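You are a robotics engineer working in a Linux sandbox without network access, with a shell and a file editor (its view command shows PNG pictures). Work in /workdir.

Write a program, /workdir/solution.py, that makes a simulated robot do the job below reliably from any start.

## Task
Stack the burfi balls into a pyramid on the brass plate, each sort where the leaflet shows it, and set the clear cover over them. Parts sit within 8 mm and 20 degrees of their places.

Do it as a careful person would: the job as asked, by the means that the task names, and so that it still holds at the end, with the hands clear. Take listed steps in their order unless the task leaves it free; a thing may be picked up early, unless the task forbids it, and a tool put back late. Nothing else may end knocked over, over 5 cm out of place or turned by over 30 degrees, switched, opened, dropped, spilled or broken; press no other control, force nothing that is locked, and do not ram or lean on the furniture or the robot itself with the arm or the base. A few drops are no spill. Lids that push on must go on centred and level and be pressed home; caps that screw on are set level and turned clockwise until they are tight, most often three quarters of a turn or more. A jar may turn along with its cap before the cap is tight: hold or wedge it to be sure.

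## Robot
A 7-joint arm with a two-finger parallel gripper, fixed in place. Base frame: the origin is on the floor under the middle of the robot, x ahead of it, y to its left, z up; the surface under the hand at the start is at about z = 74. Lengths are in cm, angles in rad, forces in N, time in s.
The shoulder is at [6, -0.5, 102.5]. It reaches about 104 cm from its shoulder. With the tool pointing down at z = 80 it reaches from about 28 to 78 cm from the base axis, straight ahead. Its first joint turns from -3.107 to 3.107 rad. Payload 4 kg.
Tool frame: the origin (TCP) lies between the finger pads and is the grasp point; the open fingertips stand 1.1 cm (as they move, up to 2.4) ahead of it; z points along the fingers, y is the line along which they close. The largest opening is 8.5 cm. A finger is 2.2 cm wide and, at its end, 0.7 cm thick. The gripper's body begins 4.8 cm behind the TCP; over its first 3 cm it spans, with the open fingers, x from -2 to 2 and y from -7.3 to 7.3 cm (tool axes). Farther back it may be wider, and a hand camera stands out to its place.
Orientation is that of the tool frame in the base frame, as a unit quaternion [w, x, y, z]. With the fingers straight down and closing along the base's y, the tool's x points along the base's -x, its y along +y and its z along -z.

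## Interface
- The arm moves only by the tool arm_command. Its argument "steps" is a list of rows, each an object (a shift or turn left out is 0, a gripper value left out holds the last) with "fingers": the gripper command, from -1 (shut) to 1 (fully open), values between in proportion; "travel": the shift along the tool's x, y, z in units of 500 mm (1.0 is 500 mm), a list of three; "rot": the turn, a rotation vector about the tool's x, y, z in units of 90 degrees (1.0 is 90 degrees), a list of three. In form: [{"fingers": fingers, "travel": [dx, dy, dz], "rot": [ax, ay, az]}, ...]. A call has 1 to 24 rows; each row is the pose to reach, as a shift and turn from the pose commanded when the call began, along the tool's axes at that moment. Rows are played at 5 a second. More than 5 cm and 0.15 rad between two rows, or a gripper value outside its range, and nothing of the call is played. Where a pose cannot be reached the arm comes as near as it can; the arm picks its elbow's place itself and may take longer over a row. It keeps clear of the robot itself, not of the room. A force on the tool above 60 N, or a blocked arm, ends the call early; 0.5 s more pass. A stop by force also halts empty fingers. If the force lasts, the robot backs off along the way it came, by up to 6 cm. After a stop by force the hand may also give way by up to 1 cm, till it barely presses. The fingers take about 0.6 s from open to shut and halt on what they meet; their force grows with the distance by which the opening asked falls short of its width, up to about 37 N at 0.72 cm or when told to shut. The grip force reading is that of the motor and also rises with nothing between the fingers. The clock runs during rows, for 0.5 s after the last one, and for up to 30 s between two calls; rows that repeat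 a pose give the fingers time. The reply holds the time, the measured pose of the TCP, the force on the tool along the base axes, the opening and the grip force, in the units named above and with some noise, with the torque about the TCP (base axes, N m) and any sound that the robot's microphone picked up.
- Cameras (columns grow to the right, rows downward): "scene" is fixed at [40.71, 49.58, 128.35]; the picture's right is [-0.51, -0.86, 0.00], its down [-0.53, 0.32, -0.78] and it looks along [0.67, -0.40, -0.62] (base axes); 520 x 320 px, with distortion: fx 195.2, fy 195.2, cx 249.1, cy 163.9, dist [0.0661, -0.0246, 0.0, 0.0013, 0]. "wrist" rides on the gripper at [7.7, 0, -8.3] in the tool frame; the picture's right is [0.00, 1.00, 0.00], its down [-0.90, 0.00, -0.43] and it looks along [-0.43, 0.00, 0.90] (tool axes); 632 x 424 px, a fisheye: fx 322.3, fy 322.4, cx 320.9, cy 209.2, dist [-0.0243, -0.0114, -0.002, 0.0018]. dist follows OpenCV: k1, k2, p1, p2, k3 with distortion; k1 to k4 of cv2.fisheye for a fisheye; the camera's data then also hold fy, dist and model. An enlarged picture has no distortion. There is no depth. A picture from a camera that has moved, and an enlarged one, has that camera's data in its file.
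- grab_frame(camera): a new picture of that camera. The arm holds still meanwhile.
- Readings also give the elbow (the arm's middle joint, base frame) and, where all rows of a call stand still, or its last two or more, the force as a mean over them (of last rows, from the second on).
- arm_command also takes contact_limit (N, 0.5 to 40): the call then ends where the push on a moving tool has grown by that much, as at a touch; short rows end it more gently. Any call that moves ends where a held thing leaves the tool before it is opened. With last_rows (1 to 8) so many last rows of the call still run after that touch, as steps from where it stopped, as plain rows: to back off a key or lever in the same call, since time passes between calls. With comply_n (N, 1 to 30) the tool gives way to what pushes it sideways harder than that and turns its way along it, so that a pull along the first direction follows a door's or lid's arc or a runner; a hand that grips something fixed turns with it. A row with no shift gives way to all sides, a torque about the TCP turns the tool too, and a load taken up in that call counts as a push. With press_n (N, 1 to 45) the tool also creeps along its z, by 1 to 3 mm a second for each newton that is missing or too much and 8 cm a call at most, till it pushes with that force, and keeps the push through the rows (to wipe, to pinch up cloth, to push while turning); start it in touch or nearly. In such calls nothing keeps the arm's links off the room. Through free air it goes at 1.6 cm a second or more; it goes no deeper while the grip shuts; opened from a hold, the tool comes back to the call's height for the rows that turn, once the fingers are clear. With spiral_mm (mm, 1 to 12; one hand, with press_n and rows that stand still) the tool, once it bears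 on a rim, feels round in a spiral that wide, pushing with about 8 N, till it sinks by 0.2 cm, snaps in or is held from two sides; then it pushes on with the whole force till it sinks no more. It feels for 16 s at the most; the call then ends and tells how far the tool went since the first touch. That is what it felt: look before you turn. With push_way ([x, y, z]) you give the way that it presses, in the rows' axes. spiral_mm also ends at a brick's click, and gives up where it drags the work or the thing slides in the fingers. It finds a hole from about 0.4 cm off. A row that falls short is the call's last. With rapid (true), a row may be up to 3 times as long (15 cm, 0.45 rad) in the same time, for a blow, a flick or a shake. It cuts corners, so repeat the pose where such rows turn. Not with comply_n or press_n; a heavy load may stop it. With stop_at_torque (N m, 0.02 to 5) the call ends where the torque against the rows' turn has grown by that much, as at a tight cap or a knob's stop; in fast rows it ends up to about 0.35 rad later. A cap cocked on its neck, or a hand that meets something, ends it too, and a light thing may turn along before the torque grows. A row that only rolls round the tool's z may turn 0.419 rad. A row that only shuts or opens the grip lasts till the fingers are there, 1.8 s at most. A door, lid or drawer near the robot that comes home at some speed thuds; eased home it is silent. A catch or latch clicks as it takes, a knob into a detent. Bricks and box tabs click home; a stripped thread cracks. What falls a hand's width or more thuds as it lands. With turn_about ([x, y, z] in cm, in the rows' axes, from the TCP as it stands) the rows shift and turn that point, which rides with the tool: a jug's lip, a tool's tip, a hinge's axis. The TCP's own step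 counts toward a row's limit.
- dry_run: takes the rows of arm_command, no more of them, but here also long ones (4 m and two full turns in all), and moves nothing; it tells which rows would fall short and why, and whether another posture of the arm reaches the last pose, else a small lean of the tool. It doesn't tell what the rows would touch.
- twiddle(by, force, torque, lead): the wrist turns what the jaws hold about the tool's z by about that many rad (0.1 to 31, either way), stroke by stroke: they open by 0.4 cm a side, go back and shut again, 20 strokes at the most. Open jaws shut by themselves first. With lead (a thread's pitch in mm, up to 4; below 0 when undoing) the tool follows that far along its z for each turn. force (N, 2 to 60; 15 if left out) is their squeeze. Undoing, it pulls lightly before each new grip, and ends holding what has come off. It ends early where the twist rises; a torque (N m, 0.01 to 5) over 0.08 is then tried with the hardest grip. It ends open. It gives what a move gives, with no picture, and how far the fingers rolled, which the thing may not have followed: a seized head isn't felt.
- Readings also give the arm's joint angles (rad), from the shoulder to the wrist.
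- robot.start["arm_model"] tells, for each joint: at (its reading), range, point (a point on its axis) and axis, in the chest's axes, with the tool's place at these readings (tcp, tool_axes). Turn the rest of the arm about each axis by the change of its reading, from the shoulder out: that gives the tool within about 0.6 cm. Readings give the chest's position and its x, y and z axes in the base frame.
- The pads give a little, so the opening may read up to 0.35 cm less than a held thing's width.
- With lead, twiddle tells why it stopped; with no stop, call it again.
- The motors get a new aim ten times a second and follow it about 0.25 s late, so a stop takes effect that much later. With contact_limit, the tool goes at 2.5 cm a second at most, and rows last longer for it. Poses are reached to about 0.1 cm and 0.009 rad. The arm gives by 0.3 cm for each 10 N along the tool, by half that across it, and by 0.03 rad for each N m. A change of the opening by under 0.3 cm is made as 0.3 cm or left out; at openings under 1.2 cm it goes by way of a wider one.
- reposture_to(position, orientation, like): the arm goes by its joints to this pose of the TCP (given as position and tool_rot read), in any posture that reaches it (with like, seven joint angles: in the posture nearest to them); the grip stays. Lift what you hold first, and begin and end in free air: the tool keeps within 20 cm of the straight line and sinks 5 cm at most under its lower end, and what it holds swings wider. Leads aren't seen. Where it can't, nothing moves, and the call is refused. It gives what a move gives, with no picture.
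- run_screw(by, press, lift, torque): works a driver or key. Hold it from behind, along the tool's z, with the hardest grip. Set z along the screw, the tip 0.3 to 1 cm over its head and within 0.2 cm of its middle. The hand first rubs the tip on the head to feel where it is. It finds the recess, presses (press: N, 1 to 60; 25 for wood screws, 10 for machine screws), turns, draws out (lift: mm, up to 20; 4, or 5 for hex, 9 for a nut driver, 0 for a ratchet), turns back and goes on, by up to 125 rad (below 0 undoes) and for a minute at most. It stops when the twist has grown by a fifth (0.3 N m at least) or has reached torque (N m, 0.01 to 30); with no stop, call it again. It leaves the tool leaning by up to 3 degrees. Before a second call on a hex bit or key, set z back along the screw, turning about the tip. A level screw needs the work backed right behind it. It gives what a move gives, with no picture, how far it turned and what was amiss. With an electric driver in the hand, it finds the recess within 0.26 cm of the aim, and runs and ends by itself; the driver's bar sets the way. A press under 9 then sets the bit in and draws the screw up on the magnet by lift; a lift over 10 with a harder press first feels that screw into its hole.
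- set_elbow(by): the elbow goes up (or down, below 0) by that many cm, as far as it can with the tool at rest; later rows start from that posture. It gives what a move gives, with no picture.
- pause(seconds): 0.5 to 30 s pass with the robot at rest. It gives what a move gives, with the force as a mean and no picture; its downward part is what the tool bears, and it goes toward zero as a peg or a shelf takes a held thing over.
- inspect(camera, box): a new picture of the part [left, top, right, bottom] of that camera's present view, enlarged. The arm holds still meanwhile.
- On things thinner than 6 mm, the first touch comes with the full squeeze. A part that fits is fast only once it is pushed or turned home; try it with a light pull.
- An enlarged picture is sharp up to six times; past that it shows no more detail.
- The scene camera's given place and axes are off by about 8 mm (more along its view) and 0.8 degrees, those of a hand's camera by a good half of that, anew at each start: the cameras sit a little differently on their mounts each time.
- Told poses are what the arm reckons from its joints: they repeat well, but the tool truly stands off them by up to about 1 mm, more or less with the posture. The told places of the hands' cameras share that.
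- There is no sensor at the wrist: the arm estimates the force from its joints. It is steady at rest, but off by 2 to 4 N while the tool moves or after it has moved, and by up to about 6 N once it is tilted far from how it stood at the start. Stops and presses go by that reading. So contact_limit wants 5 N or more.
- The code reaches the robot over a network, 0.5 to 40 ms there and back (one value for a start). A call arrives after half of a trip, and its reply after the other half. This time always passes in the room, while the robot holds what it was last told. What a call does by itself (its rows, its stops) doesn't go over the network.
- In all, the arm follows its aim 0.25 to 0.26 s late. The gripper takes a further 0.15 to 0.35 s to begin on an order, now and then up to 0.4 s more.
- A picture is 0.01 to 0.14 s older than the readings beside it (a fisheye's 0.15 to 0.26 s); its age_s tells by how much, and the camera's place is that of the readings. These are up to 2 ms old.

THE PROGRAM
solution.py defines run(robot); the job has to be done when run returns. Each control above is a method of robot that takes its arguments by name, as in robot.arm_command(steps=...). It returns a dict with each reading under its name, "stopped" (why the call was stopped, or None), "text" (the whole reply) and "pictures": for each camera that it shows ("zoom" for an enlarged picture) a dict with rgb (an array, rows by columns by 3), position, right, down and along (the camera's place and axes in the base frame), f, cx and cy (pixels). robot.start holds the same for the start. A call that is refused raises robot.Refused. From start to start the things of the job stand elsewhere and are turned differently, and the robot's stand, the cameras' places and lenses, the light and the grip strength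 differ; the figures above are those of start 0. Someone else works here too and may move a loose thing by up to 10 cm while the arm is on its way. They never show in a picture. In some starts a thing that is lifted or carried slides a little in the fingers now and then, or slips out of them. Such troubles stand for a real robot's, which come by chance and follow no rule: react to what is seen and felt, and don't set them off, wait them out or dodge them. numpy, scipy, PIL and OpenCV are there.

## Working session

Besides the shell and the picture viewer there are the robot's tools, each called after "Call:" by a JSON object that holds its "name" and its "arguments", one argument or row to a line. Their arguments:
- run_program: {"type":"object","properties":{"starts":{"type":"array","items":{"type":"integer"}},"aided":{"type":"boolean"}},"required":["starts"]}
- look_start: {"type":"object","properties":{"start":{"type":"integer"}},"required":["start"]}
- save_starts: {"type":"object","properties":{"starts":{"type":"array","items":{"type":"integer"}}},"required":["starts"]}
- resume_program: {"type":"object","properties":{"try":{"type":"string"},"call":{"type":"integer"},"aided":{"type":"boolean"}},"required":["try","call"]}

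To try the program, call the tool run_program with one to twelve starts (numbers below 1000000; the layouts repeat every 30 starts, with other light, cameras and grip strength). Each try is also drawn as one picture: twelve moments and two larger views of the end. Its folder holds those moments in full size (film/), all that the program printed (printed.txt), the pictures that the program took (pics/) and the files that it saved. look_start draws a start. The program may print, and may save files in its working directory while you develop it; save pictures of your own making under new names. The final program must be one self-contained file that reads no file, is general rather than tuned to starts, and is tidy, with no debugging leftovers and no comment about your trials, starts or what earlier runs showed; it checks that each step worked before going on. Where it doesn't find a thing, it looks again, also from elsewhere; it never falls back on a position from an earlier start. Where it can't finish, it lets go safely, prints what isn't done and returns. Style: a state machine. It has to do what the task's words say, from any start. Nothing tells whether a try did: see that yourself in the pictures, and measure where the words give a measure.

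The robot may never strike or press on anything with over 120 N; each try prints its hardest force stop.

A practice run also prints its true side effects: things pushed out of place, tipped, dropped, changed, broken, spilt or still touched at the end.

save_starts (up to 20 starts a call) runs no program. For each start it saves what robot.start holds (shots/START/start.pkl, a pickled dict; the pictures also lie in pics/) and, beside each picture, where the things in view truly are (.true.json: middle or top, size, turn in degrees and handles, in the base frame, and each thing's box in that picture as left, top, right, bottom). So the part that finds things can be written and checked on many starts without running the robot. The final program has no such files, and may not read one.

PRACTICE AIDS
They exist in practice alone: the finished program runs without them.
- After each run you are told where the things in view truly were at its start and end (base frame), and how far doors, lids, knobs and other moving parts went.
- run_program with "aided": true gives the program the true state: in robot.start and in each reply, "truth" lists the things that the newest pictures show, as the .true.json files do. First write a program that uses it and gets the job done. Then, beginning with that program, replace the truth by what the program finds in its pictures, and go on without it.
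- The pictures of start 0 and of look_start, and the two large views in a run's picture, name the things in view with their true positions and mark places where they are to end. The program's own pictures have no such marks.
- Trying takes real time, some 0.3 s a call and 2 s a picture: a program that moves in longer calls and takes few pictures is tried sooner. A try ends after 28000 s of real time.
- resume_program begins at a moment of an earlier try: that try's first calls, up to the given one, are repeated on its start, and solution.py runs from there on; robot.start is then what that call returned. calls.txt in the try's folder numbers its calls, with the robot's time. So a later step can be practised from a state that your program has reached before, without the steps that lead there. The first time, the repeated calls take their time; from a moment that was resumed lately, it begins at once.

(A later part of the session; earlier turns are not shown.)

```bash
cd /workdir; for s in 90 91 97; do echo "== $s"; grep -n -B5 -A1 -E "seat is blocked|isn't between|isn't where" runs/015_start$s/notes.txt | cut -c1-230; done
```

```text
== 90
62-398.0 #101 aim k6
63-405.0 #103 pick k6 sesame [63.93 24.57 76.  ] hold [0.45 0.   1.7 ] turn 156 w 4.29 plate [57.17  5.44] -0.1
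64-410.9 #104 carry k6 sesame [63.93 24.57 76.  ] hold [ 0.41 -0.    1.68] turn 157 w 3.15 plate [57.17  5.44] -0.1
65-415.2 #105 set_down k6 sesame [63.93 24.57 76.  ] hold [ 0.41 -0.    1.68] turn 132 w 3.11 plate [57.19  5.45] -0.1
66-   STOP stopped in row 6: the force on the tool changed by as much as was asked; the commanded pose now lies on the row's line, as far along as the tool got [61.01, 1.54, 80.9] [-2.4, -1.9, 0.5] 3.11
67:!! set_down: the ball's seat is blocked
68-417.1 #105 recover k6 Cover(top=array([ 52.3 , -41.91,  86.02]), tilt=array([-0.01, -0.01,  0.  ])) Plate(base=array([57.19,  5.45, 74.  ]), yaw=np.float64(-0.0014701484284349777))
--
91-595.0 #147 aim k9
92-602.1 #149 pick k9 peanut [69.02 30.97 76.  ] hold [0.  0.  1.7] turn 153 w 4.37 plate [57.14  5.41] -0.5
93-608.1 #150 carry k9 peanut [69.02 30.97 76.  ] hold [0.1  0.   1.68] turn 153 w 3.18 plate [57.14  5.41] -0.5
94-613.0 #151 set_down k9 peanut [69.02 30.97 76.  ] hold [0.1  0.   1.68] turn 81 w 3.15 plate [57.15  5.47] -0.5
95-   STOP stopped in row 4: the force on the tool changed by as much as was asked; the commanded pose now lies on the row's line, as far along as the tool got [58.85, 7.13, 82.35] [-1.7, -2.4, 0.3] 3.15
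96:!! set_down: the ball's seat is blocked
97-614.4 #151 recover k9 Cover(top=array([ 52.34, -41.85,  85.98]), tilt=array([0.  , 0.01, 0.  ])) Plate(base=array([57.15,  5.47, 74.  ]), yaw=np.float64(-0.008984739083978524))
== 91
23-231.4 #62 aim k2
24-241.5 #64 pick k2 peanut [61.88 21.32 76.  ] hold [0.  0.  1.7] turn 159 w 4.32 plate [59.67 -1.58] -4.4
25-247.3 #65 carry k2 peanut [61.88 21.32 76.  ] hold [-0.01 -0.    1.76] turn 159 w 3.2 plate [59.67 -1.58] -4.4
26-251.7 #66 set_down k2 peanut [61.88 21.32 76.  ] hold [-0.01 -0.    1.76] turn 150 w 3.2 plate [59.72 -1.55] -4.4
27-   STOP stopped in row 8: the force on the tool changed by as much as was asked; the commanded pose now lies on the row's line, as far along as the tool got [56.04, -1.33, 80.09] [0.6, 1.4, -0.4] 3.2
28:!! set_down: the ball's seat is blocked
29-254.0 #66 recover k2 Cover(top=array([ 54.65, -49.65,  85.93]), tilt=array([-0.  , -0.01,  0.  ])) Plate(base=array([59.72, -1.55, 74.  ]), yaw=np.float64(-0.0775608434174648))
--
96-688.1 #170 pick k7 peanut [64.93 26.85 76.01] hold [0.  0.  1.7] turn 156 w 4.28 plate [59.68 -1.61] -4.5
97-694.3 #171 carry k7 peanut [64.93 26.85 76.01] hold [ 0.04 -0.    1.73] turn 156 w 3.12 plate [59.68 -1.61] -4.5
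98-699.2 #172 set_down k7 peanut [64.93 26.85 76.01] hold [ 0.04 -0.    1.73] turn 132 w 3.12 plate [59.74 -1.54] -4.5
99-   STOP stopped in row 8: the force on the tool changed by as much as was asked; the commanded pose now lies on the row's line, as far along as the tool got [59.81, -1.46, 80.92] [0.8, -0.9, 0.7] 3.12
100-   STOP stopped in row 3: the force on the tool changed by as much as was asked; the commanded pose now lies on the row's line, as far along as the tool got [59.82, -1.45, 80.92] [0.4, -1.3, 0.2] 3.12
101:!! set_down: the ball's seat is blocked
102-702.9 #173 recover k7 Cover(top=array([ 54.61, -49.67,  85.92]), tilt=array([0.01, 0.01, 0.  ])) Plate(base=array([59.74, -1.54, 74.  ]), yaw=np.float64(-0.07940017924558761))
== 97
61-399.1 #101 aim k7
62-410.0 #103 pick k7 sesame [68.29 -9.23 76.  ] hold [-0.45  0.    1.7 ] turn 165 w 4.31 plate [66.29 13.58] 12.6
63-415.9 #104 carry k7 sesame [68.29 -9.23 76.  ] hold [-0.54  0.    1.7 ] turn 165 w 3.17 plate [66.29 13.58] 12.6
64-420.5 #105 set_down k7 sesame [68.29 -9.23 76.  ] hold [-0.54  0.    1.7 ] turn 132 w 3.17 plate [66.33 13.57] 12.6
65-   STOP stopped in row 7: the force on the tool changed by as much as was asked; the commanded pose now lies on the row's line, as far along as the tool got [61.53, 16.67, 80.91] [0.6, 0.6, 0.7] 3.17
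66:!! set_down: the ball's seat is blocked
67-422.5 #105 recover k7 Cover(top=array([ 65.84, -28.66,  85.98]), tilt=array([-0.  , -0.01,  0.  ])) Plate(base=array([66.33, 13.57, 74.  ]), yaw=np.float64(0.22025415409817015))
--
69-443.6 #106 survey k7 mount [ 0.23 -0.47 -0.69  0.    0.01  0.  ] wood [143. 121.  71.]
70-489.0 #126 review k7
71-516.5 #129 choose k7 loose 7 cover Cover(top=array([ 65.85, -28.66,  85.9 ]), tilt=array([-0., -0.,  0.]))[('s', [61.6, -9.5, 75.9]), ('s', [68.2, -9.2, 75.9]), ('c', [65.0, -4.1, 76.0]), ('p', [58.4, 45.8, 76.0]), ('p', [64.3,
72-516.5 #129 aim k7
73-527.3 #131 pick k7 peanut [62.01 16.28 75.14] hold [-0.45  0.    1.7 ] turn 131 w 4.31 plate [66.31 13.59] 12.5
74:!! pick: the ball isn't between the fingers
75-531.7 #132 recover k7 Cover(top=array([ 65.85, -28.66,  85.9 ]), tilt=array([-0., -0.,  0.])) Plate(base=array([66.31, 13.59, 74.  ]), yaw=np.float64(0.21795119749202146))
--
79-611.7 #156 choose k7 loose 6 cover Cover(top=array([ 65.84, -28.67,  85.95]), tilt=array([ 0.  , -0.01,  0.  ]))[('s', [61.7, -9.5, 76.0]), ('s', [68.2, -9.2, 75.9]), ('p', [58.3, 45.8, 76.1]), ('p', [64.3, 45.3, 76.0]), ('p', 
80-611.7 #156 aim k7
81-622.4 #158 pick k7 sesame [68.23 -9.25 76.  ] hold [-0.45  0.    1.7 ] turn 165 w 4.29 plate [66.33 13.61] 12.4
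82-628.3 #159 carry k7 sesame [68.23 -9.25 76.  ] hold [-0.61 -0.    1.72] turn 165 w 3.17 plate [66.33 13.61] 12.4
83-!! INJECT plate carry 10
84:!! carry: the plate isn't where it was
85-633.5 #160 recover k7 Cover(top=array([ 65.84, -28.67,  85.95]), tilt=array([ 0.  , -0.01,  0.  ])) Plate(base=array([64.44, 18.63, 74.  ]), yaw=np.float64(0.254459226899594))
--
90-725.6 #184 aim k7
91-736.5 #186 pick k7 sesame [68.21 -9.27 76.  ] hold [-0.45  0.    1.7 ] turn 165 w 4.29 plate [66.32 13.58] 12.4
92-742.4 #187 carry k7 sesame [68.21 -9.27 76.  ] hold [-0.51  0.    1.69] turn 165 w 3.17 plate [66.32 13.58] 12.4
93-747.1 #188 set_down k7 sesame [68.21 -9.27 76.  ] hold [-0.51  0.    1.69] turn 132 w 3.17 plate [66.35 13.57] 12.4
94-   STOP stopped in row 7: the force on the tool changed by as much as was asked; the commanded pose now lies on the row's line, as far along as the tool got [61.62, 16.61, 80.89] [-1.0, 1.0, 1.8] 3.17
95:!! set_down: the ball's seat is blocked
96-749.1 #188 recover k7 Cover(top=array([ 65.76, -28.63,  86.08]), tilt=array([ 0., -0.,  0.])) Plate(base=array([66.35, 13.57, 74.  ]), yaw=np.float64(0.21714137116934515))
--
101-841.8 #212 aim k7
102-852.2 #214 pick k7 sesame [68.19 -9.29 76.  ] hold [-0.45  0.    1.7 ] turn 165 w 4.31 plate [66.27 13.59] 12.5
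103-857.9 #215 carry k7 sesame [68.19 -9.29 76.  ] hold [-0.48  0.    1.8 ] turn 165 w 3.12 plate [66.27 13.59] 12.5
104-862.7 #216 set_down k7 sesame [68.19 -9.29 76.  ] hold [-0.48  0.    1.8 ] turn 132 w 3.12 plate [66.35 13.59] 12.5
105-   STOP stopped in row 6: the force on the tool changed by as much as was asked; the commanded pose now lies on the row's line, as far along as the tool got [61.66, 16.59, 80.96] [0.6, -0.2, 2.3] 3.12
106:!! set_down: the ball's seat is blocked
107-864.6 #216 recover k7 Cover(top=array([ 65.82, -28.64,  86.01]), tilt=array([-0., -0.,  0.])) Plate(base=array([66.35, 13.59, 74.  ]), yaw=np.float64(0.21818423652418184))
```

```bash
cd /workdir && for s in 90 91 97; do echo "== $s"; grep -E "choose.*\[\(" runs/015_start$s/notes.txt | sed -e 's/cover Cover(.*\]))//' | cut -c1-420; done; tail -30 runs/015_start92/notes.txt | cut -c1-200
```

```text
== 90
101.5 #29 choose k0 loose 14 [('s', [55.5, -17.6, 75.9]), ('s', [62.1, -18.4, 75.9]), ('s', [53.8, -12.1, 75.9]), ('s', [65.6, -13.8, 75.9]), ('p', [63.9, 24.8, 76.0]), ('p', [57.2, 29.6, 75.9]), ('p', [69.9, 25.1, 76.0]), ('p', [57.5, 23.8, 75.9]), ('p', [69.1, 30.9, 76.0]), ('p', [63.4, 30.6, 75.9]), ('p', [62.1, 36.6, 76.0]), ('p', [56.6, 35.7, 75.9]), ('p', [68.0, 37.3, 76.1]), ('c', [59.7, -12.9, 76.1])]
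261.5 #71 choose k2 loose 12 [('s', [62.1, -18.4, 76.0]), ('s', [65.5, -13.8, 76.1]), ('s', [53.8, -12.1, 76.0]), ('c', [59.7, -12.8, 76.1]), ('p', [69.9, 25.1, 76.0]), ('p', [69.1, 31.0, 75.9]), ('p', [63.4, 30.7, 75.9]), ('p', [56.7, 35.7, 75.9]), ('p', [57.2, 29.6, 75.9]), ('p', [62.2, 36.6, 75.9]), ('p', [68.1, 37.2, 76.0]), ('s', [53.6, 5.5, 76.3])]
510.8 #129 choose k6 loose 8 [('s', [62.1, -18.4, 76.0]), ('s', [65.5, -13.8, 76.0]), ('c', [59.7, -12.9, 76.0]), ('s', [63.8, 24.5, 76.1]), ('p', [69.0, 30.9, 76.0]), ('p', [56.7, 35.7, 76.0]), ('p', [62.1, 36.6, 76.0]), ('p', [68.0, 37.2, 76.1])]
704.3 #175 choose k9 loose 5 [('c', [59.7, -12.9, 75.9]), ('p', [69.1, 30.9, 75.9]), ('p', [68.1, 37.2, 75.9]), ('p', [62.2, 36.6, 75.9]), ('p', [56.7, 35.7, 75.9])]
802.4 #202 choose k9 loose 5 [('c', [59.7, -12.8, 76.0]), ('p', [56.7, 35.7, 75.9]), ('p', [62.2, 36.6, 75.9]), ('p', [68.1, 37.2, 76.0]), ('p', [62.9, 15.8, 75.7])]
== 91
103.2 #29 choose k0 loose 14 [('s', [63.3, -26.8, 76.1]), ('s', [56.8, -25.5, 76.0]), ('s', [67.0, -22.5, 76.0]), ('s', [55.4, -20.0, 76.0]), ('c', [61.3, -21.1, 76.1]), ('p', [59.0, 16.2, 76.0]), ('p', [61.9, 21.3, 75.9]), ('p', [64.9, 26.9, 76.1]), ('p', [54.1, 19.5, 76.0]), ('p', [57.2, 24.5, 76.0]), ('p', [59.9, 30.0, 75.9]), ('p', [51.7, 27.4, 75.9]), ('p', [48.4, 22.6, 75.9]), ('p', [55.0, 32.6, 75.8])]
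231.4 #62 choose k2 loose 12 [('s', [56.8, -25.5, 76.0]), ('s', [63.2, -26.8, 76.0]), ('s', [55.5, -19.9, 76.0]), ('s', [67.0, -22.4, 76.1]), ('p', [64.9, 26.9, 76.0]), ('p', [61.9, 21.3, 75.9]), ('p', [57.2, 24.5, 75.9]), ('p', [59.8, 30.0, 76.0]), ('p', [48.4, 22.6, 75.9]), ('p', [51.7, 27.4, 75.9]), ('p', [55.0, 32.6, 75.9]), ('c', [61.3, -21.1, 76.1])]
348.8 #90 choose k2 loose 12 [('s', [63.2, -26.8, 76.0]), ('s', [56.7, -25.5, 75.9]), ('s', [55.4, -20.0, 75.9]), ('s', [67.0, -22.5, 76.0]), ('c', [61.3, -21.1, 76.1]), ('p', [61.9, 21.3, 76.0]), ('p', [48.4, 22.6, 76.0]), ('p', [51.6, 27.3, 75.9]), ('p', [64.9, 26.8, 76.0]), ('p', [57.2, 24.5, 76.0]), ('p', [59.8, 30.0, 76.0]), ('p', [55.0, 32.5, 76.0])]
651.4 #163 choose k7 loose 5 [('p', [59.8, 30.0, 76.0]), ('p', [51.7, 27.4, 75.9]), ('p', [64.9, 26.9, 76.0]), ('p', [54.9, 32.6, 76.0]), ('c', [61.6, 0.1, 78.1])]
793.7 #197 choose k9 loose 5 [('p', [64.9, 26.9, 76.0]), ('p', [59.8, 30.0, 76.0]), ('p', [51.7, 27.4, 75.9]), ('p', [55.0, 32.6, 75.9]), ('c', [63.3, -26.9, 76.1])]
== 97
98.6 #29 choose k0 loose 14 [('s', [61.6, -9.5, 76.1]), ('s', [59.0, -4.4, 76.0]), ('s', [68.2, -9.2, 76.1]), ('s', [70.9, -4.1, 76.1]), ('p', [63.7, 33.1, 76.0]), ('p', [51.3, 34.2, 75.9]), ('p', [57.7, 33.9, 76.1]), ('p', [64.0, 39.0, 76.0]), ('p', [52.1, 39.9, 76.0]), ('p', [58.3, 39.7, 76.1]), ('p', [58.3, 45.8, 76.1]), ('p', [64.2, 45.2, 76.1]), ('p', [52.8, 46.0, 76.0]), ('c', [65.0, -4.1, 76.2])]
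399.1 #101 choose k7 loose 6 [('s', [68.3, -9.2, 76.0]), ('s', [61.6, -9.5, 76.0]), ('p', [58.3, 45.8, 76.1]), ('p', [64.3, 45.3, 76.0]), ('p', [52.9, 46.0, 75.9]), ('c', [65.1, -4.1, 76.1])]
516.5 #129 choose k7 loose 7 [('s', [61.6, -9.5, 75.9]), ('s', [68.2, -9.2, 75.9]), ('c', [65.0, -4.1, 76.0]), ('p', [58.4, 45.8, 76.0]), ('p', [64.3, 45.2, 76.1]), ('p', [52.9, 46.0, 75.9]), ('p', [62.2, 16.4, 75.6])]
611.7 #156 choose k7 loose 6 [('s', [61.7, -9.5, 76.0]), ('s', [68.2, -9.2, 75.9]), ('p', [58.3, 45.8, 76.1]), ('p', [64.3, 45.3, 76.0]), ('p', [52.8, 46.0, 76.1]), ('c', [65.1, -4.1, 76.0])]
725.6 #184 choose k7 loose 6 [('s', [68.2, -9.3, 75.9]), ('s', [61.6, -9.5, 76.0]), ('p', [58.3, 45.8, 76.0]), ('p', [52.8, 46.0, 75.9]), ('p', [64.3, 45.3, 76.0]), ('c', [65.1, -4.2, 76.1])]
841.8 #212 choose k7 loose 6 [('s', [61.6, -9.5, 75.9]), ('s', [68.1, -9.2, 76.0]), ('c', [65.0, -4.1, 76.0]), ('p', [58.4, 45.8, 76.0]), ('p', [64.3, 45.3, 76.0]), ('p', [52.8, 46.0, 75.9])]
953.0 #240 choose k7 loose 7 [('s', [68.1, -9.4, 76.0]), ('s', [61.6, -9.5, 76.0]), ('c', [65.0, -4.2, 76.1]), ('p', [58.3, 45.8, 76.0]), ('p', [64.3, 45.3, 76.0]), ('p', [52.8, 46.0, 75.9]), ('p', [62.0, 16.5, 75.5])]
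1074.2 #272 choose k8 loose 6 [('s', [61.6, -9.5, 76.0]), ('p', [52.9, 46.0, 75.8]), ('p', [58.4, 45.8, 76.0]), ('p', [63.6, 33.0, 76.0]), ('p', [64.3, 45.3, 76.0]), ('c', [65.1, -4.2, 76.1])]
723.9 #175 seat_cover k14 Cover(top=array([ 60.42, -50.03,  86.  ]), tilt=array([0., 0., 0.])) Plate(base=array([57.87, -7.46, 74.  ]), yaw=np.float64(0.039981013515659455))
733.2 #175 check_cover k14 None Plate(base=array([57.87, -7.46, 74.  ]), yaw=np.float64(0.039981013515659455))
!! INJECT crown check_cover 1
742.1 #178 aim_cover k14 Cover(top=array([57.82, -7.51, 86.58]), tilt=array([-0.01, -0.01,  0.  ])) Plate(base=array([57.89, -7.52, 74.  ]), yaw=np.float64(0.039981013515659455))
751.6 #181 pick_cover k14 Cover(top=array([57.91, -7.5 , 86.4 ]), tilt=array([0., 0., 0.])) Plate(base=array([57.89, -7.52, 74.  ]), yaw=np.float64(0.039981013515659455))
757.5 #182 park_cover k14 Cover(top=array([57.91, -7.5 , 86.4 ]), tilt=array([0., 0., 0.])) Plate(base=array([57.89, -7.52, 74.  ]), yaw=np.float64(0.039981013515659455))
!! park_cover: a pose is out of reach
764.8 #182 recover k14 Cover(top=array([57.91, -7.5 , 86.4 ]), tilt=array([0., 0., 0.])) Plate(base=array([57.89, -7.52, 74.  ]), yaw=np.float64(0.039981013515659455))
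764.8 #182 park_cover k14 Cover(top=array([57.91, -7.5 , 86.4 ]), tilt=array([0., 0., 0.])) Plate(base=array([57.89, -7.52, 74.  ]), yaw=np.float64(0.039981013515659455))
!! recover: a pose is out of reach
765.8 #182 recover k14 Cover(top=array([57.91, -7.5 , 86.4 ]), tilt=array([0., 0., 0.])) Plate(base=array([57.89, -7.52, 74.  ]), yaw=np.float64(0.039981013515659455))
765.8 #182 park_cover k14 Cover(top=array([57.91, -7.5 , 86.4 ]), tilt=array([0., 0., 0.])) Plate(base=array([57.89, -7.52, 74.  ]), yaw=np.float64(0.039981013515659455))
!! recover: a pose is out of reach
767.0 #182 recover k14 Cover(top=array([57.91, -7.5 , 86.4 ]), tilt=array([0., 0., 0.])) Plate(base=array([57.89, -7.52, 74.  ]), yaw=np.float64(0.039981013515659455))
767.0 #182 park_cover k14 Cover(top=array([57.91, -7.5 , 86.4 ]), tilt=array([0., 0., 0.])) Plate(base=array([57.89, -7.52, 74.  ]), yaw=np.float64(0.039981013515659455))
!! recover: a pose is out of reach
768.1 #182 recover k14 Cover(top=array([57.91, -7.5 , 86.4 ]), tilt=array([0., 0., 0.])) Plate(base=array([57.89, -7.52, 74.  ]), yaw=np.float64(0.039981013515659455))
768.1 #182 park_cover k14 Cover(top=array([57.91, -7.5 , 86.4 ]), tilt=array([0., 0., 0.])) Plate(base=array([57.89, -7.52, 74.  ]), yaw=np.float64(0.039981013515659455))
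!! recover: a pose is out of reach
769.2 #182 recover k14 Cover(top=array([57.91, -7.5 , 86.4 ]), tilt=array([0., 0., 0.])) Plate(base=array([57.89, -7.52, 74.  ]), yaw=np.float64(0.039981013515659455))
769.2 #182 park_cover k14 Cover(top=array([57.91, -7.5 , 86.4 ]), tilt=array([0., 0., 0.])) Plate(base=array([57.89, -7.52, 74.  ]), yaw=np.float64(0.039981013515659455))
!! recover: a pose is out of reach
770.3 #182 recover k14 Cover(top=array([57.91, -7.5 , 86.4 ]), tilt=array([0., 0., 0.])) Plate(base=array([57.89, -7.52, 74.  ]), yaw=np.float64(0.039981013515659455))
770.3 #182 park_cover k14 Cover(top=array([57.91, -7.5 , 86.4 ]), tilt=array([0., 0., 0.])) Plate(base=array([57.89, -7.52, 74.  ]), yaw=np.float64(0.039981013515659455))
!! recover: a pose is out of reach
772.0 #182 give_up k14
772.0 #182 park_cover k14 Cover(top=array([57.91, -7.5 , 86.4 ]), tilt=array([0., 0., 0.])) Plate(base=array([57.89, -7.52, 74.  ]), yaw=np.float64(0.039981013515659455))
!! put_back: a pose is out of reach
781.7 #182 finish k14 Cover(top=array([57.91, -7.5 , 86.4 ]), tilt=array([0., 0., 0.])) Plate(base=array([57.89, -7.52, 74.  ]), yaw=np.float64(0.039981013515659455))
!! Not done: the cover isn't set.
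```

```bash
cd /workdir/w; wc -l sol.py; sed -n 1,420p sol.py
```

```text
1193 sol.py
"""Stacks the burfi balls into a pyramid on the brass plate and sets the clear cover over them.

Things are found in the hand camera's pictures by fitting their known outlines to the edges
there. Lengths are in cm and angles in rad, in the base frame unless noted otherwise.
"""

from collections import namedtuple
from itertools import product

import cv2
import numpy as np
from scipy.ndimage import gaussian_filter1d, maximum_filter, uniform_filter1d
from scipy.optimize import least_squares
from scipy.spatial.transform import Rotation

UP = np.array([0.0, 0.0, 1.0])
TABLE = 74.0
BALL = 1.6  # radius
REST = TABLE + 2.0  # centre of a ball in a cup or on a tray
PITCH = 3.59  # from cup to cup
RISE = np.sqrt(4 * BALL**2 - PITCH**2 / 2)  # from layer to layer

# Circles of the things as (radius, height over the thing's underside).
CUP = (1.75, 1.4)
RIM = ((9.78, 1.6), (9.2, 1.6), (8.7, 1.15), (8.72, 0.4))
DOME = (8.55, 2.5)  # the sphere that follows the cover's flank
KNOB = ((1.17, 12.0), (1.13, 10.1))
PLATE_FLOOR = 0.4

# The leaflet's pyramid in the order of its steps: sort, place in cup pitches, layer.
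Slot = namedtuple("Slot", "sort cell layer")
SLOTS = (
    [Slot("peanut", cell, 0) for cell in [(0, 0), (1, 0), (-1, 0), (0, 1), (0, -1)]]
    + [Slot("sesame", cell, 0) for cell in [(1, 1), (1, -1), (-1, 1), (-1, -1)]]
    + [Slot("peanut", cell, 1) for cell in [(0.5, 0.5), (-0.5, -0.5), (0.5, -0.5), (-0.5, 0.5)]]
    + [Slot("coconut", (0, 0), 2)]
)
Ball = namedtuple("Ball", "sort place")


# ------------------------------------------------------------------------------- geometry


def norm(v):
    return np.linalg.norm(v, axis=-1)


def unit(v):
    return v / norm(v)[..., None]


def heading(angle):
    return np.array([np.cos(angle), np.sin(angle), 0.0])


def at_height(place, z):
    return np.array([place[0], place[1], z])


def grid(centre, span, step):
    """Places on a level square round the centre."""
    line = np.arange(-span, span + 1e-6, step)
    return centre + np.stack(np.broadcast_arrays(line[:, None], line, 0.0), -1)


def tip(gap):
    """How far the fingertips stand ahead of the TCP at this opening."""
    return np.sqrt(5.75**2 - (gap / 2 - 0.55) ** 2) - 3.3


class Plate(namedtuple("Plate", "base yaw")):
    """The plate: the middle of its underside and the turn of its rows of cups."""

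    def under(self, slot):
        along, across = PITCH * np.array(slot.cell)
        return self.base + along * heading(self.yaw) + across * heading(self.yaw + np.pi / 2)

    def place(self, slot):
        return at_height(self.under(slot), REST + RISE * slot.layer)


class Ring(namedtuple("Ring", "centre axes radius")):
    """A circle in space, or a batch of them; axes holds two unit vectors in its plane."""

    @classmethod
    def level(cls, base, shape):
        return cls(base + shape[1] * UP, np.eye(3)[:2], shape[0])

    @classmethod
    def about(cls, centre, normal, radius):
        u = unit(np.cross(normal, [1.0, 0.0, 0.0]))
        return cls(centre, np.stack([u, np.cross(normal, u)], -2), radius)

    @classmethod
    def outline(cls, eye, centre, radius=BALL):
        """Where a sphere's surface turns away from the eye."""
        sight = centre - eye
        share = (radius / norm(sight)) ** 2
        return cls.about(centre - sight * share[..., None], unit(sight), radius * np.sqrt(1 - share))

    def points(self, count, offsets):
        """Points on count spokes, at these distances outside the circle."""
        angle = np.linspace(0, 2 * np.pi, count, endpoint=False)
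        spokes = np.c_[np.cos(angle), np.sin(angle)] @ self.axes
        reach = np.add.outer(self.radius, offsets)[..., None, :, None]
        return self.centre[..., None, None, :] + spokes[..., None, :] * reach

    def miss(self, eye, rays):
        """How far outside the circle these rays pass."""
        normal = np.cross(*self.axes)
        hits = eye + rays * ((self.centre - eye) @ normal / (rays @ normal))[:, None]
        return norm(hits - self.centre) - self.radius


# --------------------------------------------------------------------------------- seeing


class View:
    """A picture of the hand camera, with its colours relative to those of the table.

    The mount is the camera's place and rotation vector in the tool frame.
    """

    GAMMA = 0.7
    CONTRAST = np.array([[0.33, 0.33, 0.33], [2.0, -2.0, 0.0], [0.0, 1.0, -1.0]], np.float32).T

    def __init__(self, picture, tcp, tool, gap, mount, table_colour):
        self.lens, self.tcp, self.tool = picture, tcp, tool
        self.remount(mount)
        rgb = cv2.GaussianBlur(picture["rgb"].astype(np.float32), (0, 0), 0.8)
        tones = (rgb / table_colour) ** self.GAMMA
        self.image = np.dstack([tones, self._unhidden(rgb.shape, gap)]).astype(np.float32)

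    def remount(self, mount):
        self.eye = self.tcp + self.tool @ mount[:3]
        self.axes = self.tool @ Rotation.from_rotvec(mount[3:]).as_matrix()

    def _unhidden(self, shape, gap):
        """The pixels that show neither the hand nor the lens's black border."""
        rays = self.rays(np.dstack(np.mgrid[: shape[0] : 2, : shape[1] : 2][::-1]) + 0.5)
        hidden = rays @ self.axes[:, 2] < np.cos(1.0)
        eye, rays = (self.eye - self.tcp) @ self.tool, rays @ self.tool
        for x in (1.3, 0.0, -1.3):
            hits = eye + rays * (x - eye[0]) / np.minimum(rays[..., :1], -1e-3)
            out, back = abs(hits[..., 1]) - gap / 2, tip(gap) - hits[..., 2]
            width = np.interp(back, [0, 3, 3.5, 7], [1.1, 1.5, 2.8, 6])
            hidden |= (back > -0.25) & (out > -0.15) & (out < width) | (hits[..., 2] < -4.8)
        return cv2.resize(np.float32(~hidden), (shape[1], shape[0]))

    def _bend(self, angle):
        return np.polyval([*self.lens["dist"][::-1], 1], angle**2)

    def project(self, points):
        local = (points - self.eye) @ self.axes
        off = np.hypot(local[..., :1], local[..., 1:2]) + 1e-9
        angle = np.minimum(np.arctan2(off, local[..., 2:]), 1.3)
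        flat = local[..., :2] * (angle * self._bend(angle) / off)
        return flat * [self.lens["f"], self.lens["fy"]] + [self.lens["cx"], self.lens["cy"]]

    def rays(self, pixels):
        flat = (pixels - [self.lens["cx"], self.lens["cy"]]) / [self.lens["f"], self.lens["fy"]]
        angle = off = norm(flat)[..., None] + 1e-9
        for _ in range(4):
            angle = off / self._bend(angle)
        return np.concatenate([flat / off * np.sin(angle), np.cos(angle)], -1) @ self.axes.T

    def sample(self, points, blockers=()):
        """The colours at these points and whether they are seen; blockers are balls in front."""
        pixels = self.project(points).astype(np.float32).reshape(-1, 2)
        block = np.resize(pixels, (len(pixels) // 1024 + 1, 1024, 2))
        values = cv2.remap(self.image, block, None, cv2.INTER_LINEAR).reshape(-1, 4)
        values = values[: len(pixels)].reshape(points.shape[:-1] + (4,))
        seen = values[..., 3] > 0.99
        for centre in blockers:
            seen &= norm(np.cross(unit(points - self.eye), centre - self.eye)) > BALL + 0.1
        return values[..., :3], seen

    def support(self, ring, count=24, step=0.2):
        """From 0 to 1: how much of an edge runs along the ring."""
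        colour, seen = self.sample(ring.points(count, [-step, step]))
        seen = seen.all(-1)
        jump = (colour[..., 1, :] - colour[..., 0, :]) @ self.CONTRAST * seen[..., None]
        jump = norm(uniform_filter1d(jump, 3, axis=-2, mode="wrap"))
        return (jump / (jump + 0.15) * seen).sum(-1) / np.maximum(seen.sum(-1), 0.6 * count)

    def trace(self, ring, reach, blockers=()):
        """The pixel of the sharpest edge near the ring on each spoke that can be seen."""
        points = ring.points(int(48 + 12 * ring.radius), np.linspace(-reach, reach, 25))
        colour, seen = self.sample(points, blockers)
        seen = seen.all(1)
        colour = gaussian_filter1d(colour * seen[:, None, None], 1.5, axis=0, mode="wrap")
        slope = norm(np.gradient(colour[seen] @ self.CONTRAST, axis=1))
        weight = (slope / (slope.max(1, keepdims=True) + 1e-9)) ** 16 + 1e-9
        peak = slope.argmax(1)[:, None]
        weight *= abs(np.arange(25) - peak) < 3
        return self.project((points[seen] * weight[..., None]).sum(1) / weight.sum(1)[:, None])


def fit(views, rings_of, start, leeway, reaches, blockers=()):
    """Adjusts parameters until rings_of(view, parameters) lie on edges of the pictures.

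    Each parameter is expected within about its leeway of the start.
    """
    start = best = np.array(start, float)
    for reach in reaches:
        edges = [[view.trace(ring, reach, blockers) for ring in rings_of(view, best)] for view in views]

        def misses(x):
            miss = np.concatenate(
                [
                    ring.miss(view.eye, view.rays(pixels))
                    for view, traces in zip(views, edges)
                    for ring, pixels in zip(rings_of(view, x), traces)
                ]
            )
            return np.r_[miss / np.hypot(miss, reach / 3), (x - start) / leeway]

        best = least_squares(misses, best, x_scale=leeway, max_nfev=12, ftol=1e-4).x
    return best


def agreement(view, ring, reach=0.4, blockers=()):
    """The share of the ring that lies on an edge; 0 if too little of it can be seen."""
    miss = ring.miss(view.eye, view.rays(view.trace(ring, reach, blockers)))
    return np.mean(abs(miss) < 0.3 * reach) if len(miss) >= 16 else 0.0


def scan(score_of, places):
    """The scores of a grid's places, taken a few rows at a time to spare memory."""
    return np.concatenate([score_of(rows) for rows in np.array_split(places, len(places) // 8 + 1)])


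def best_places(places, score, count):
    """The places of the highest peaks of a score on a grid."""
    peaks = (score == maximum_filter(score, 7)) & (score > 0)
    return places[peaks][np.argsort(-score[peaks])[:count]]


Tint = namedtuple("Tint", "light red yellow mottle darkest")


def tint(view, ring, blockers=()):
    """The colour inside a ring against the table's, on a log scale; NaN where it is hidden."""
    inward = ring.radius * (np.sqrt(np.linspace(0.03, 0.6, 8)) - 1)
    colour, seen = view.sample(ring.points(24, inward), blockers)
    if seen.mean() < 0.3:
        return Tint(*[np.nan] * 5)
    red, green, blue = np.log(colour[seen].T + 0.02) / View.GAMMA
    light = np.median(green)
    return Tint(light, np.median(red) - light, light - np.median(blue), np.std(red - green), np.percentile(red, 10))


# ------------------------------------------------------------------------------ the plate

RIM_SEEN = 0.44  # share of the rim's two top circles that has to lie on edges


def rim_rings(base):
    return [Ring.level(base, shape) for shape in RIM]


def cup_rings(plate):
    return [Ring.level(plate.under(slot), CUP) for slot in SLOTS if slot.layer == 0]


def rim_seen(view, plate):
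    return np.mean([agreement(view, ring, 0.2) for ring in rim_rings(plate.base)[:2]])


def seek_plate(view, near, span):
    """The rough pose of what looks most like the plate within span of the given one."""
    places = grid(near.base, span, 0.4)
    rim = scan(lambda rows: sum(view.support(ring, 48) for ring in rim_rings(rows)[::3]), places)
    places = grid(places.reshape(-1, 3)[rim.argmax()], 0.75, 0.15)
    yaws = near.yaw + np.radians(np.arange(-45, 45, 3))
    cups = np.array([sum(map(view.support, cup_rings(Plate(places, yaw)))) for yaw in yaws])
    turn, row, column = np.unravel_index(cups.argmax(), cups.shape)
    return Plate(places[row, column], yaws[turn])


def fit_plate(view, plate):
    def rings(_, x):
        return rim_rings(at_height(x, TABLE)) + cup_rings(Plate(at_height(x, TABLE), x[2]))

    x = fit([view], rings, [*plate.base[:2], plate.yaw], (1, 1, 0.2), (0.4, 0.25, 0.2))
    return Plate(at_height(x, TABLE), x[2])


def track_plate(view, plate):
    """The plate, where it was or wherever it has been moved to; None if it isn't seen."""
    x = fit([view], lambda _, x: rim_rings(at_height(x, TABLE)), plate.base[:2], (1, 1), (0.25, 0.2))
    same = Plate(at_height(x, TABLE), plate.yaw)
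    if norm(same.base - plate.base) < 0.25 and rim_seen(view, same) > RIM_SEEN:
        return same
    moved = fit_plate(view, seek_plate(view, plate, 14))
    return moved if rim_seen(view, moved) > RIM_SEEN else None


def calibrate(views, plate, told):
    """The plate's pose and the camera's mount that make views of the empty plate agree."""

    def cups(view, x):
        view.remount(x[3:])
        return cup_rings(Plate(at_height(x, TABLE), x[2]))

    def cups_and_rim(view, x):
        return cups(view, x) + rim_rings(at_height(x, TABLE))

    leeway = np.r_[2, 2, 0.3, [0.5] * 3, [0.005] * 3]
    x = fit(views, cups, np.r_[plate.base[:2], plate.yaw, told], leeway, (1, 0.8, 0.6, 0.4))
    x = fit(views, cups_and_rim, np.r_[x[:6], told[3:]], leeway / 2, (0.3, 0.2))
    for view in views:
        view.remount(x[3:])
    return Plate(at_height(x, TABLE), x[2]), x[3:]


# ------------------------------------------------------------------------------ the balls

LEVEL = (1, 1, 0.01)  # leeway of a place whose height is known
FREE = (1, 1, 1)


def sort_at(view, place, blockers=()):
    """The sort of ball whose colour fills the outline at this place, or None."""
    t = tint(view, Ring.outline(view.eye, place), blockers)
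    if t.light < -0.7 and -0.25 < t.red < 0.12 and t.yellow < 0.05 and t.mottle < 0.15:
        return "sesame"
    if t.light > -0.4 and -0.3 < t.red < -0.08 and t.yellow < -0.15 and t.mottle < 0.06:
        return "coconut" if t.darkest > t.light - 0.7 else None
    if t.darkest > -1.0 and 0.03 < t.red < 0.3 and 0.03 < t.yellow < 0.28 and 0.014 < t.mottle < 0.11:
        return "peanut"
    return None


def ball_seen(view, place):
    """From 0 to 1: how clearly a ball's outline shows, even where other edges run beside it."""
    ring = Ring.outline(view.eye, place)
    return max(agreement(view, ring), view.support(ring, 36, 0.15))


def fit_ball(views, start, leeway, blockers=()):
    return fit(views, lambda view, x: [Ring.outline(view.eye, x)], start, leeway, (0.3, 0.2), blockers)


def seek_ball(view, near, span):
    """The place at the height of near whose outline fits the picture best."""
    places = grid(near, span, 0.1).reshape(-1, 3)
    score = view.support(Ring.outline(view.eye, places), 36, 0.12)
    return fit_ball([view], places[score.argmax()], LEVEL)


def along_sight(view, place, heights):
    """The places at these heights that the view can't tell from the given one."""
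    share = (heights - view.eye[2]) / (place[2] - view.eye[2])
    return view.eye + np.multiply.outer(share, place - view.eye)


def overlooks(view, place):
    """Whether the view would show all of a ball at this place, from above."""
    seen = view.sample(Ring.outline(view.eye, place).points(12, [0.4]))[1]
    return seen.mean() > 0.8 and unit(view.eye - place)[2] > 0.55


def find_balls(views, heights):
    """The balls near these heights that at least two views show."""
    sightings = []
    for view, height in product(views, heights):
        places = grid(at_height(view.eye, height), view.eye[2] - height, 0.4)
        score = scan(lambda rows: view.support(Ring.outline(view.eye, rows), 16, 0.3), places)
        for place in best_places(places, score * (score > 0.42), 50):
            if sort_at(view, place):
                place = seek_ball(view, place, 0.3)
                sightings.append((ball_seen(view, place), view, place))
    found = []
    for share, view, place in sorted(sightings, key=lambda sighting: -sighting[0]):
        sort, sight = sort_at(view, place), unit(place - view.eye)
        known = any(norm(np.cross(sight, ball.place - view.eye)) < BALL for ball in found)
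        if share < 0.5 or known or not sort:
            continue
        places = along_sight(view, place, np.arange(REST - 1, heights[-1] + 1.5, 0.1))
        witnesses = [v for v in views if overlooks(v, place)]
        score = sum(v.support(Ring.outline(v.eye, places), 36, 0.15) for v in witnesses)
        place = places[np.argmax(score)]
        agreeing = [v for v in witnesses if sort_at(v, place) == sort]
        if len(agreeing) > 1:
            place = fit_ball(agreeing, place, FREE)
            clear = np.median([ball_seen(v, place) for v in witnesses]) > 0.54
            if clear and REST - 0.8 < place[2] < heights[-1] + 0.7:
                found.append(Ball(sort, place))
    return found


def supports(slot):
    """The slots whose balls bear this one's."""
    return [s for s in SLOTS if s.layer == slot.layer - 1 and norm(np.subtract(s.cell, slot.cell)) < 1]


def stands_out(view, place):
    """Whether the outline at this place is brighter inside than outside, as a ball on others is."""
    colour, seen = view.sample(Ring.outline(view.eye, place).points(32, [-0.4, 0.2]))
    inside, outside = np.log(colour[..., 0].T + 0.02) / View.GAMMA
    return np.sum((inside - outside) * seen.all(1)) > 0.2 * seen.all(1).sum()


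def slot_filled(view, slot, place, blockers):
    """Whether the view shows the slot's sort of ball seated at its place."""
    seated = fit_ball([view], place, LEVEL, blockers)
    in_place = norm(seated - place) < 0.5 and (slot.layer == 0 or stands_out(view, seated))
    return in_place and sort_at(view, place, blockers) == slot.sort


def read_stack(views, plate, stacked):
    """The slots that are rightly filled, of those that the stacked balls could bear."""
    filled = set()
    for slot in reversed(SLOTS):
        if any(slot in supports(upper) for upper in filled):
            filled.add(slot)
        elif stacked.issuperset(supports(slot)):
            place = plate.place(slot)
            blockers = [plate.place(upper) for upper in filled if upper.layer > slot.layer]
```

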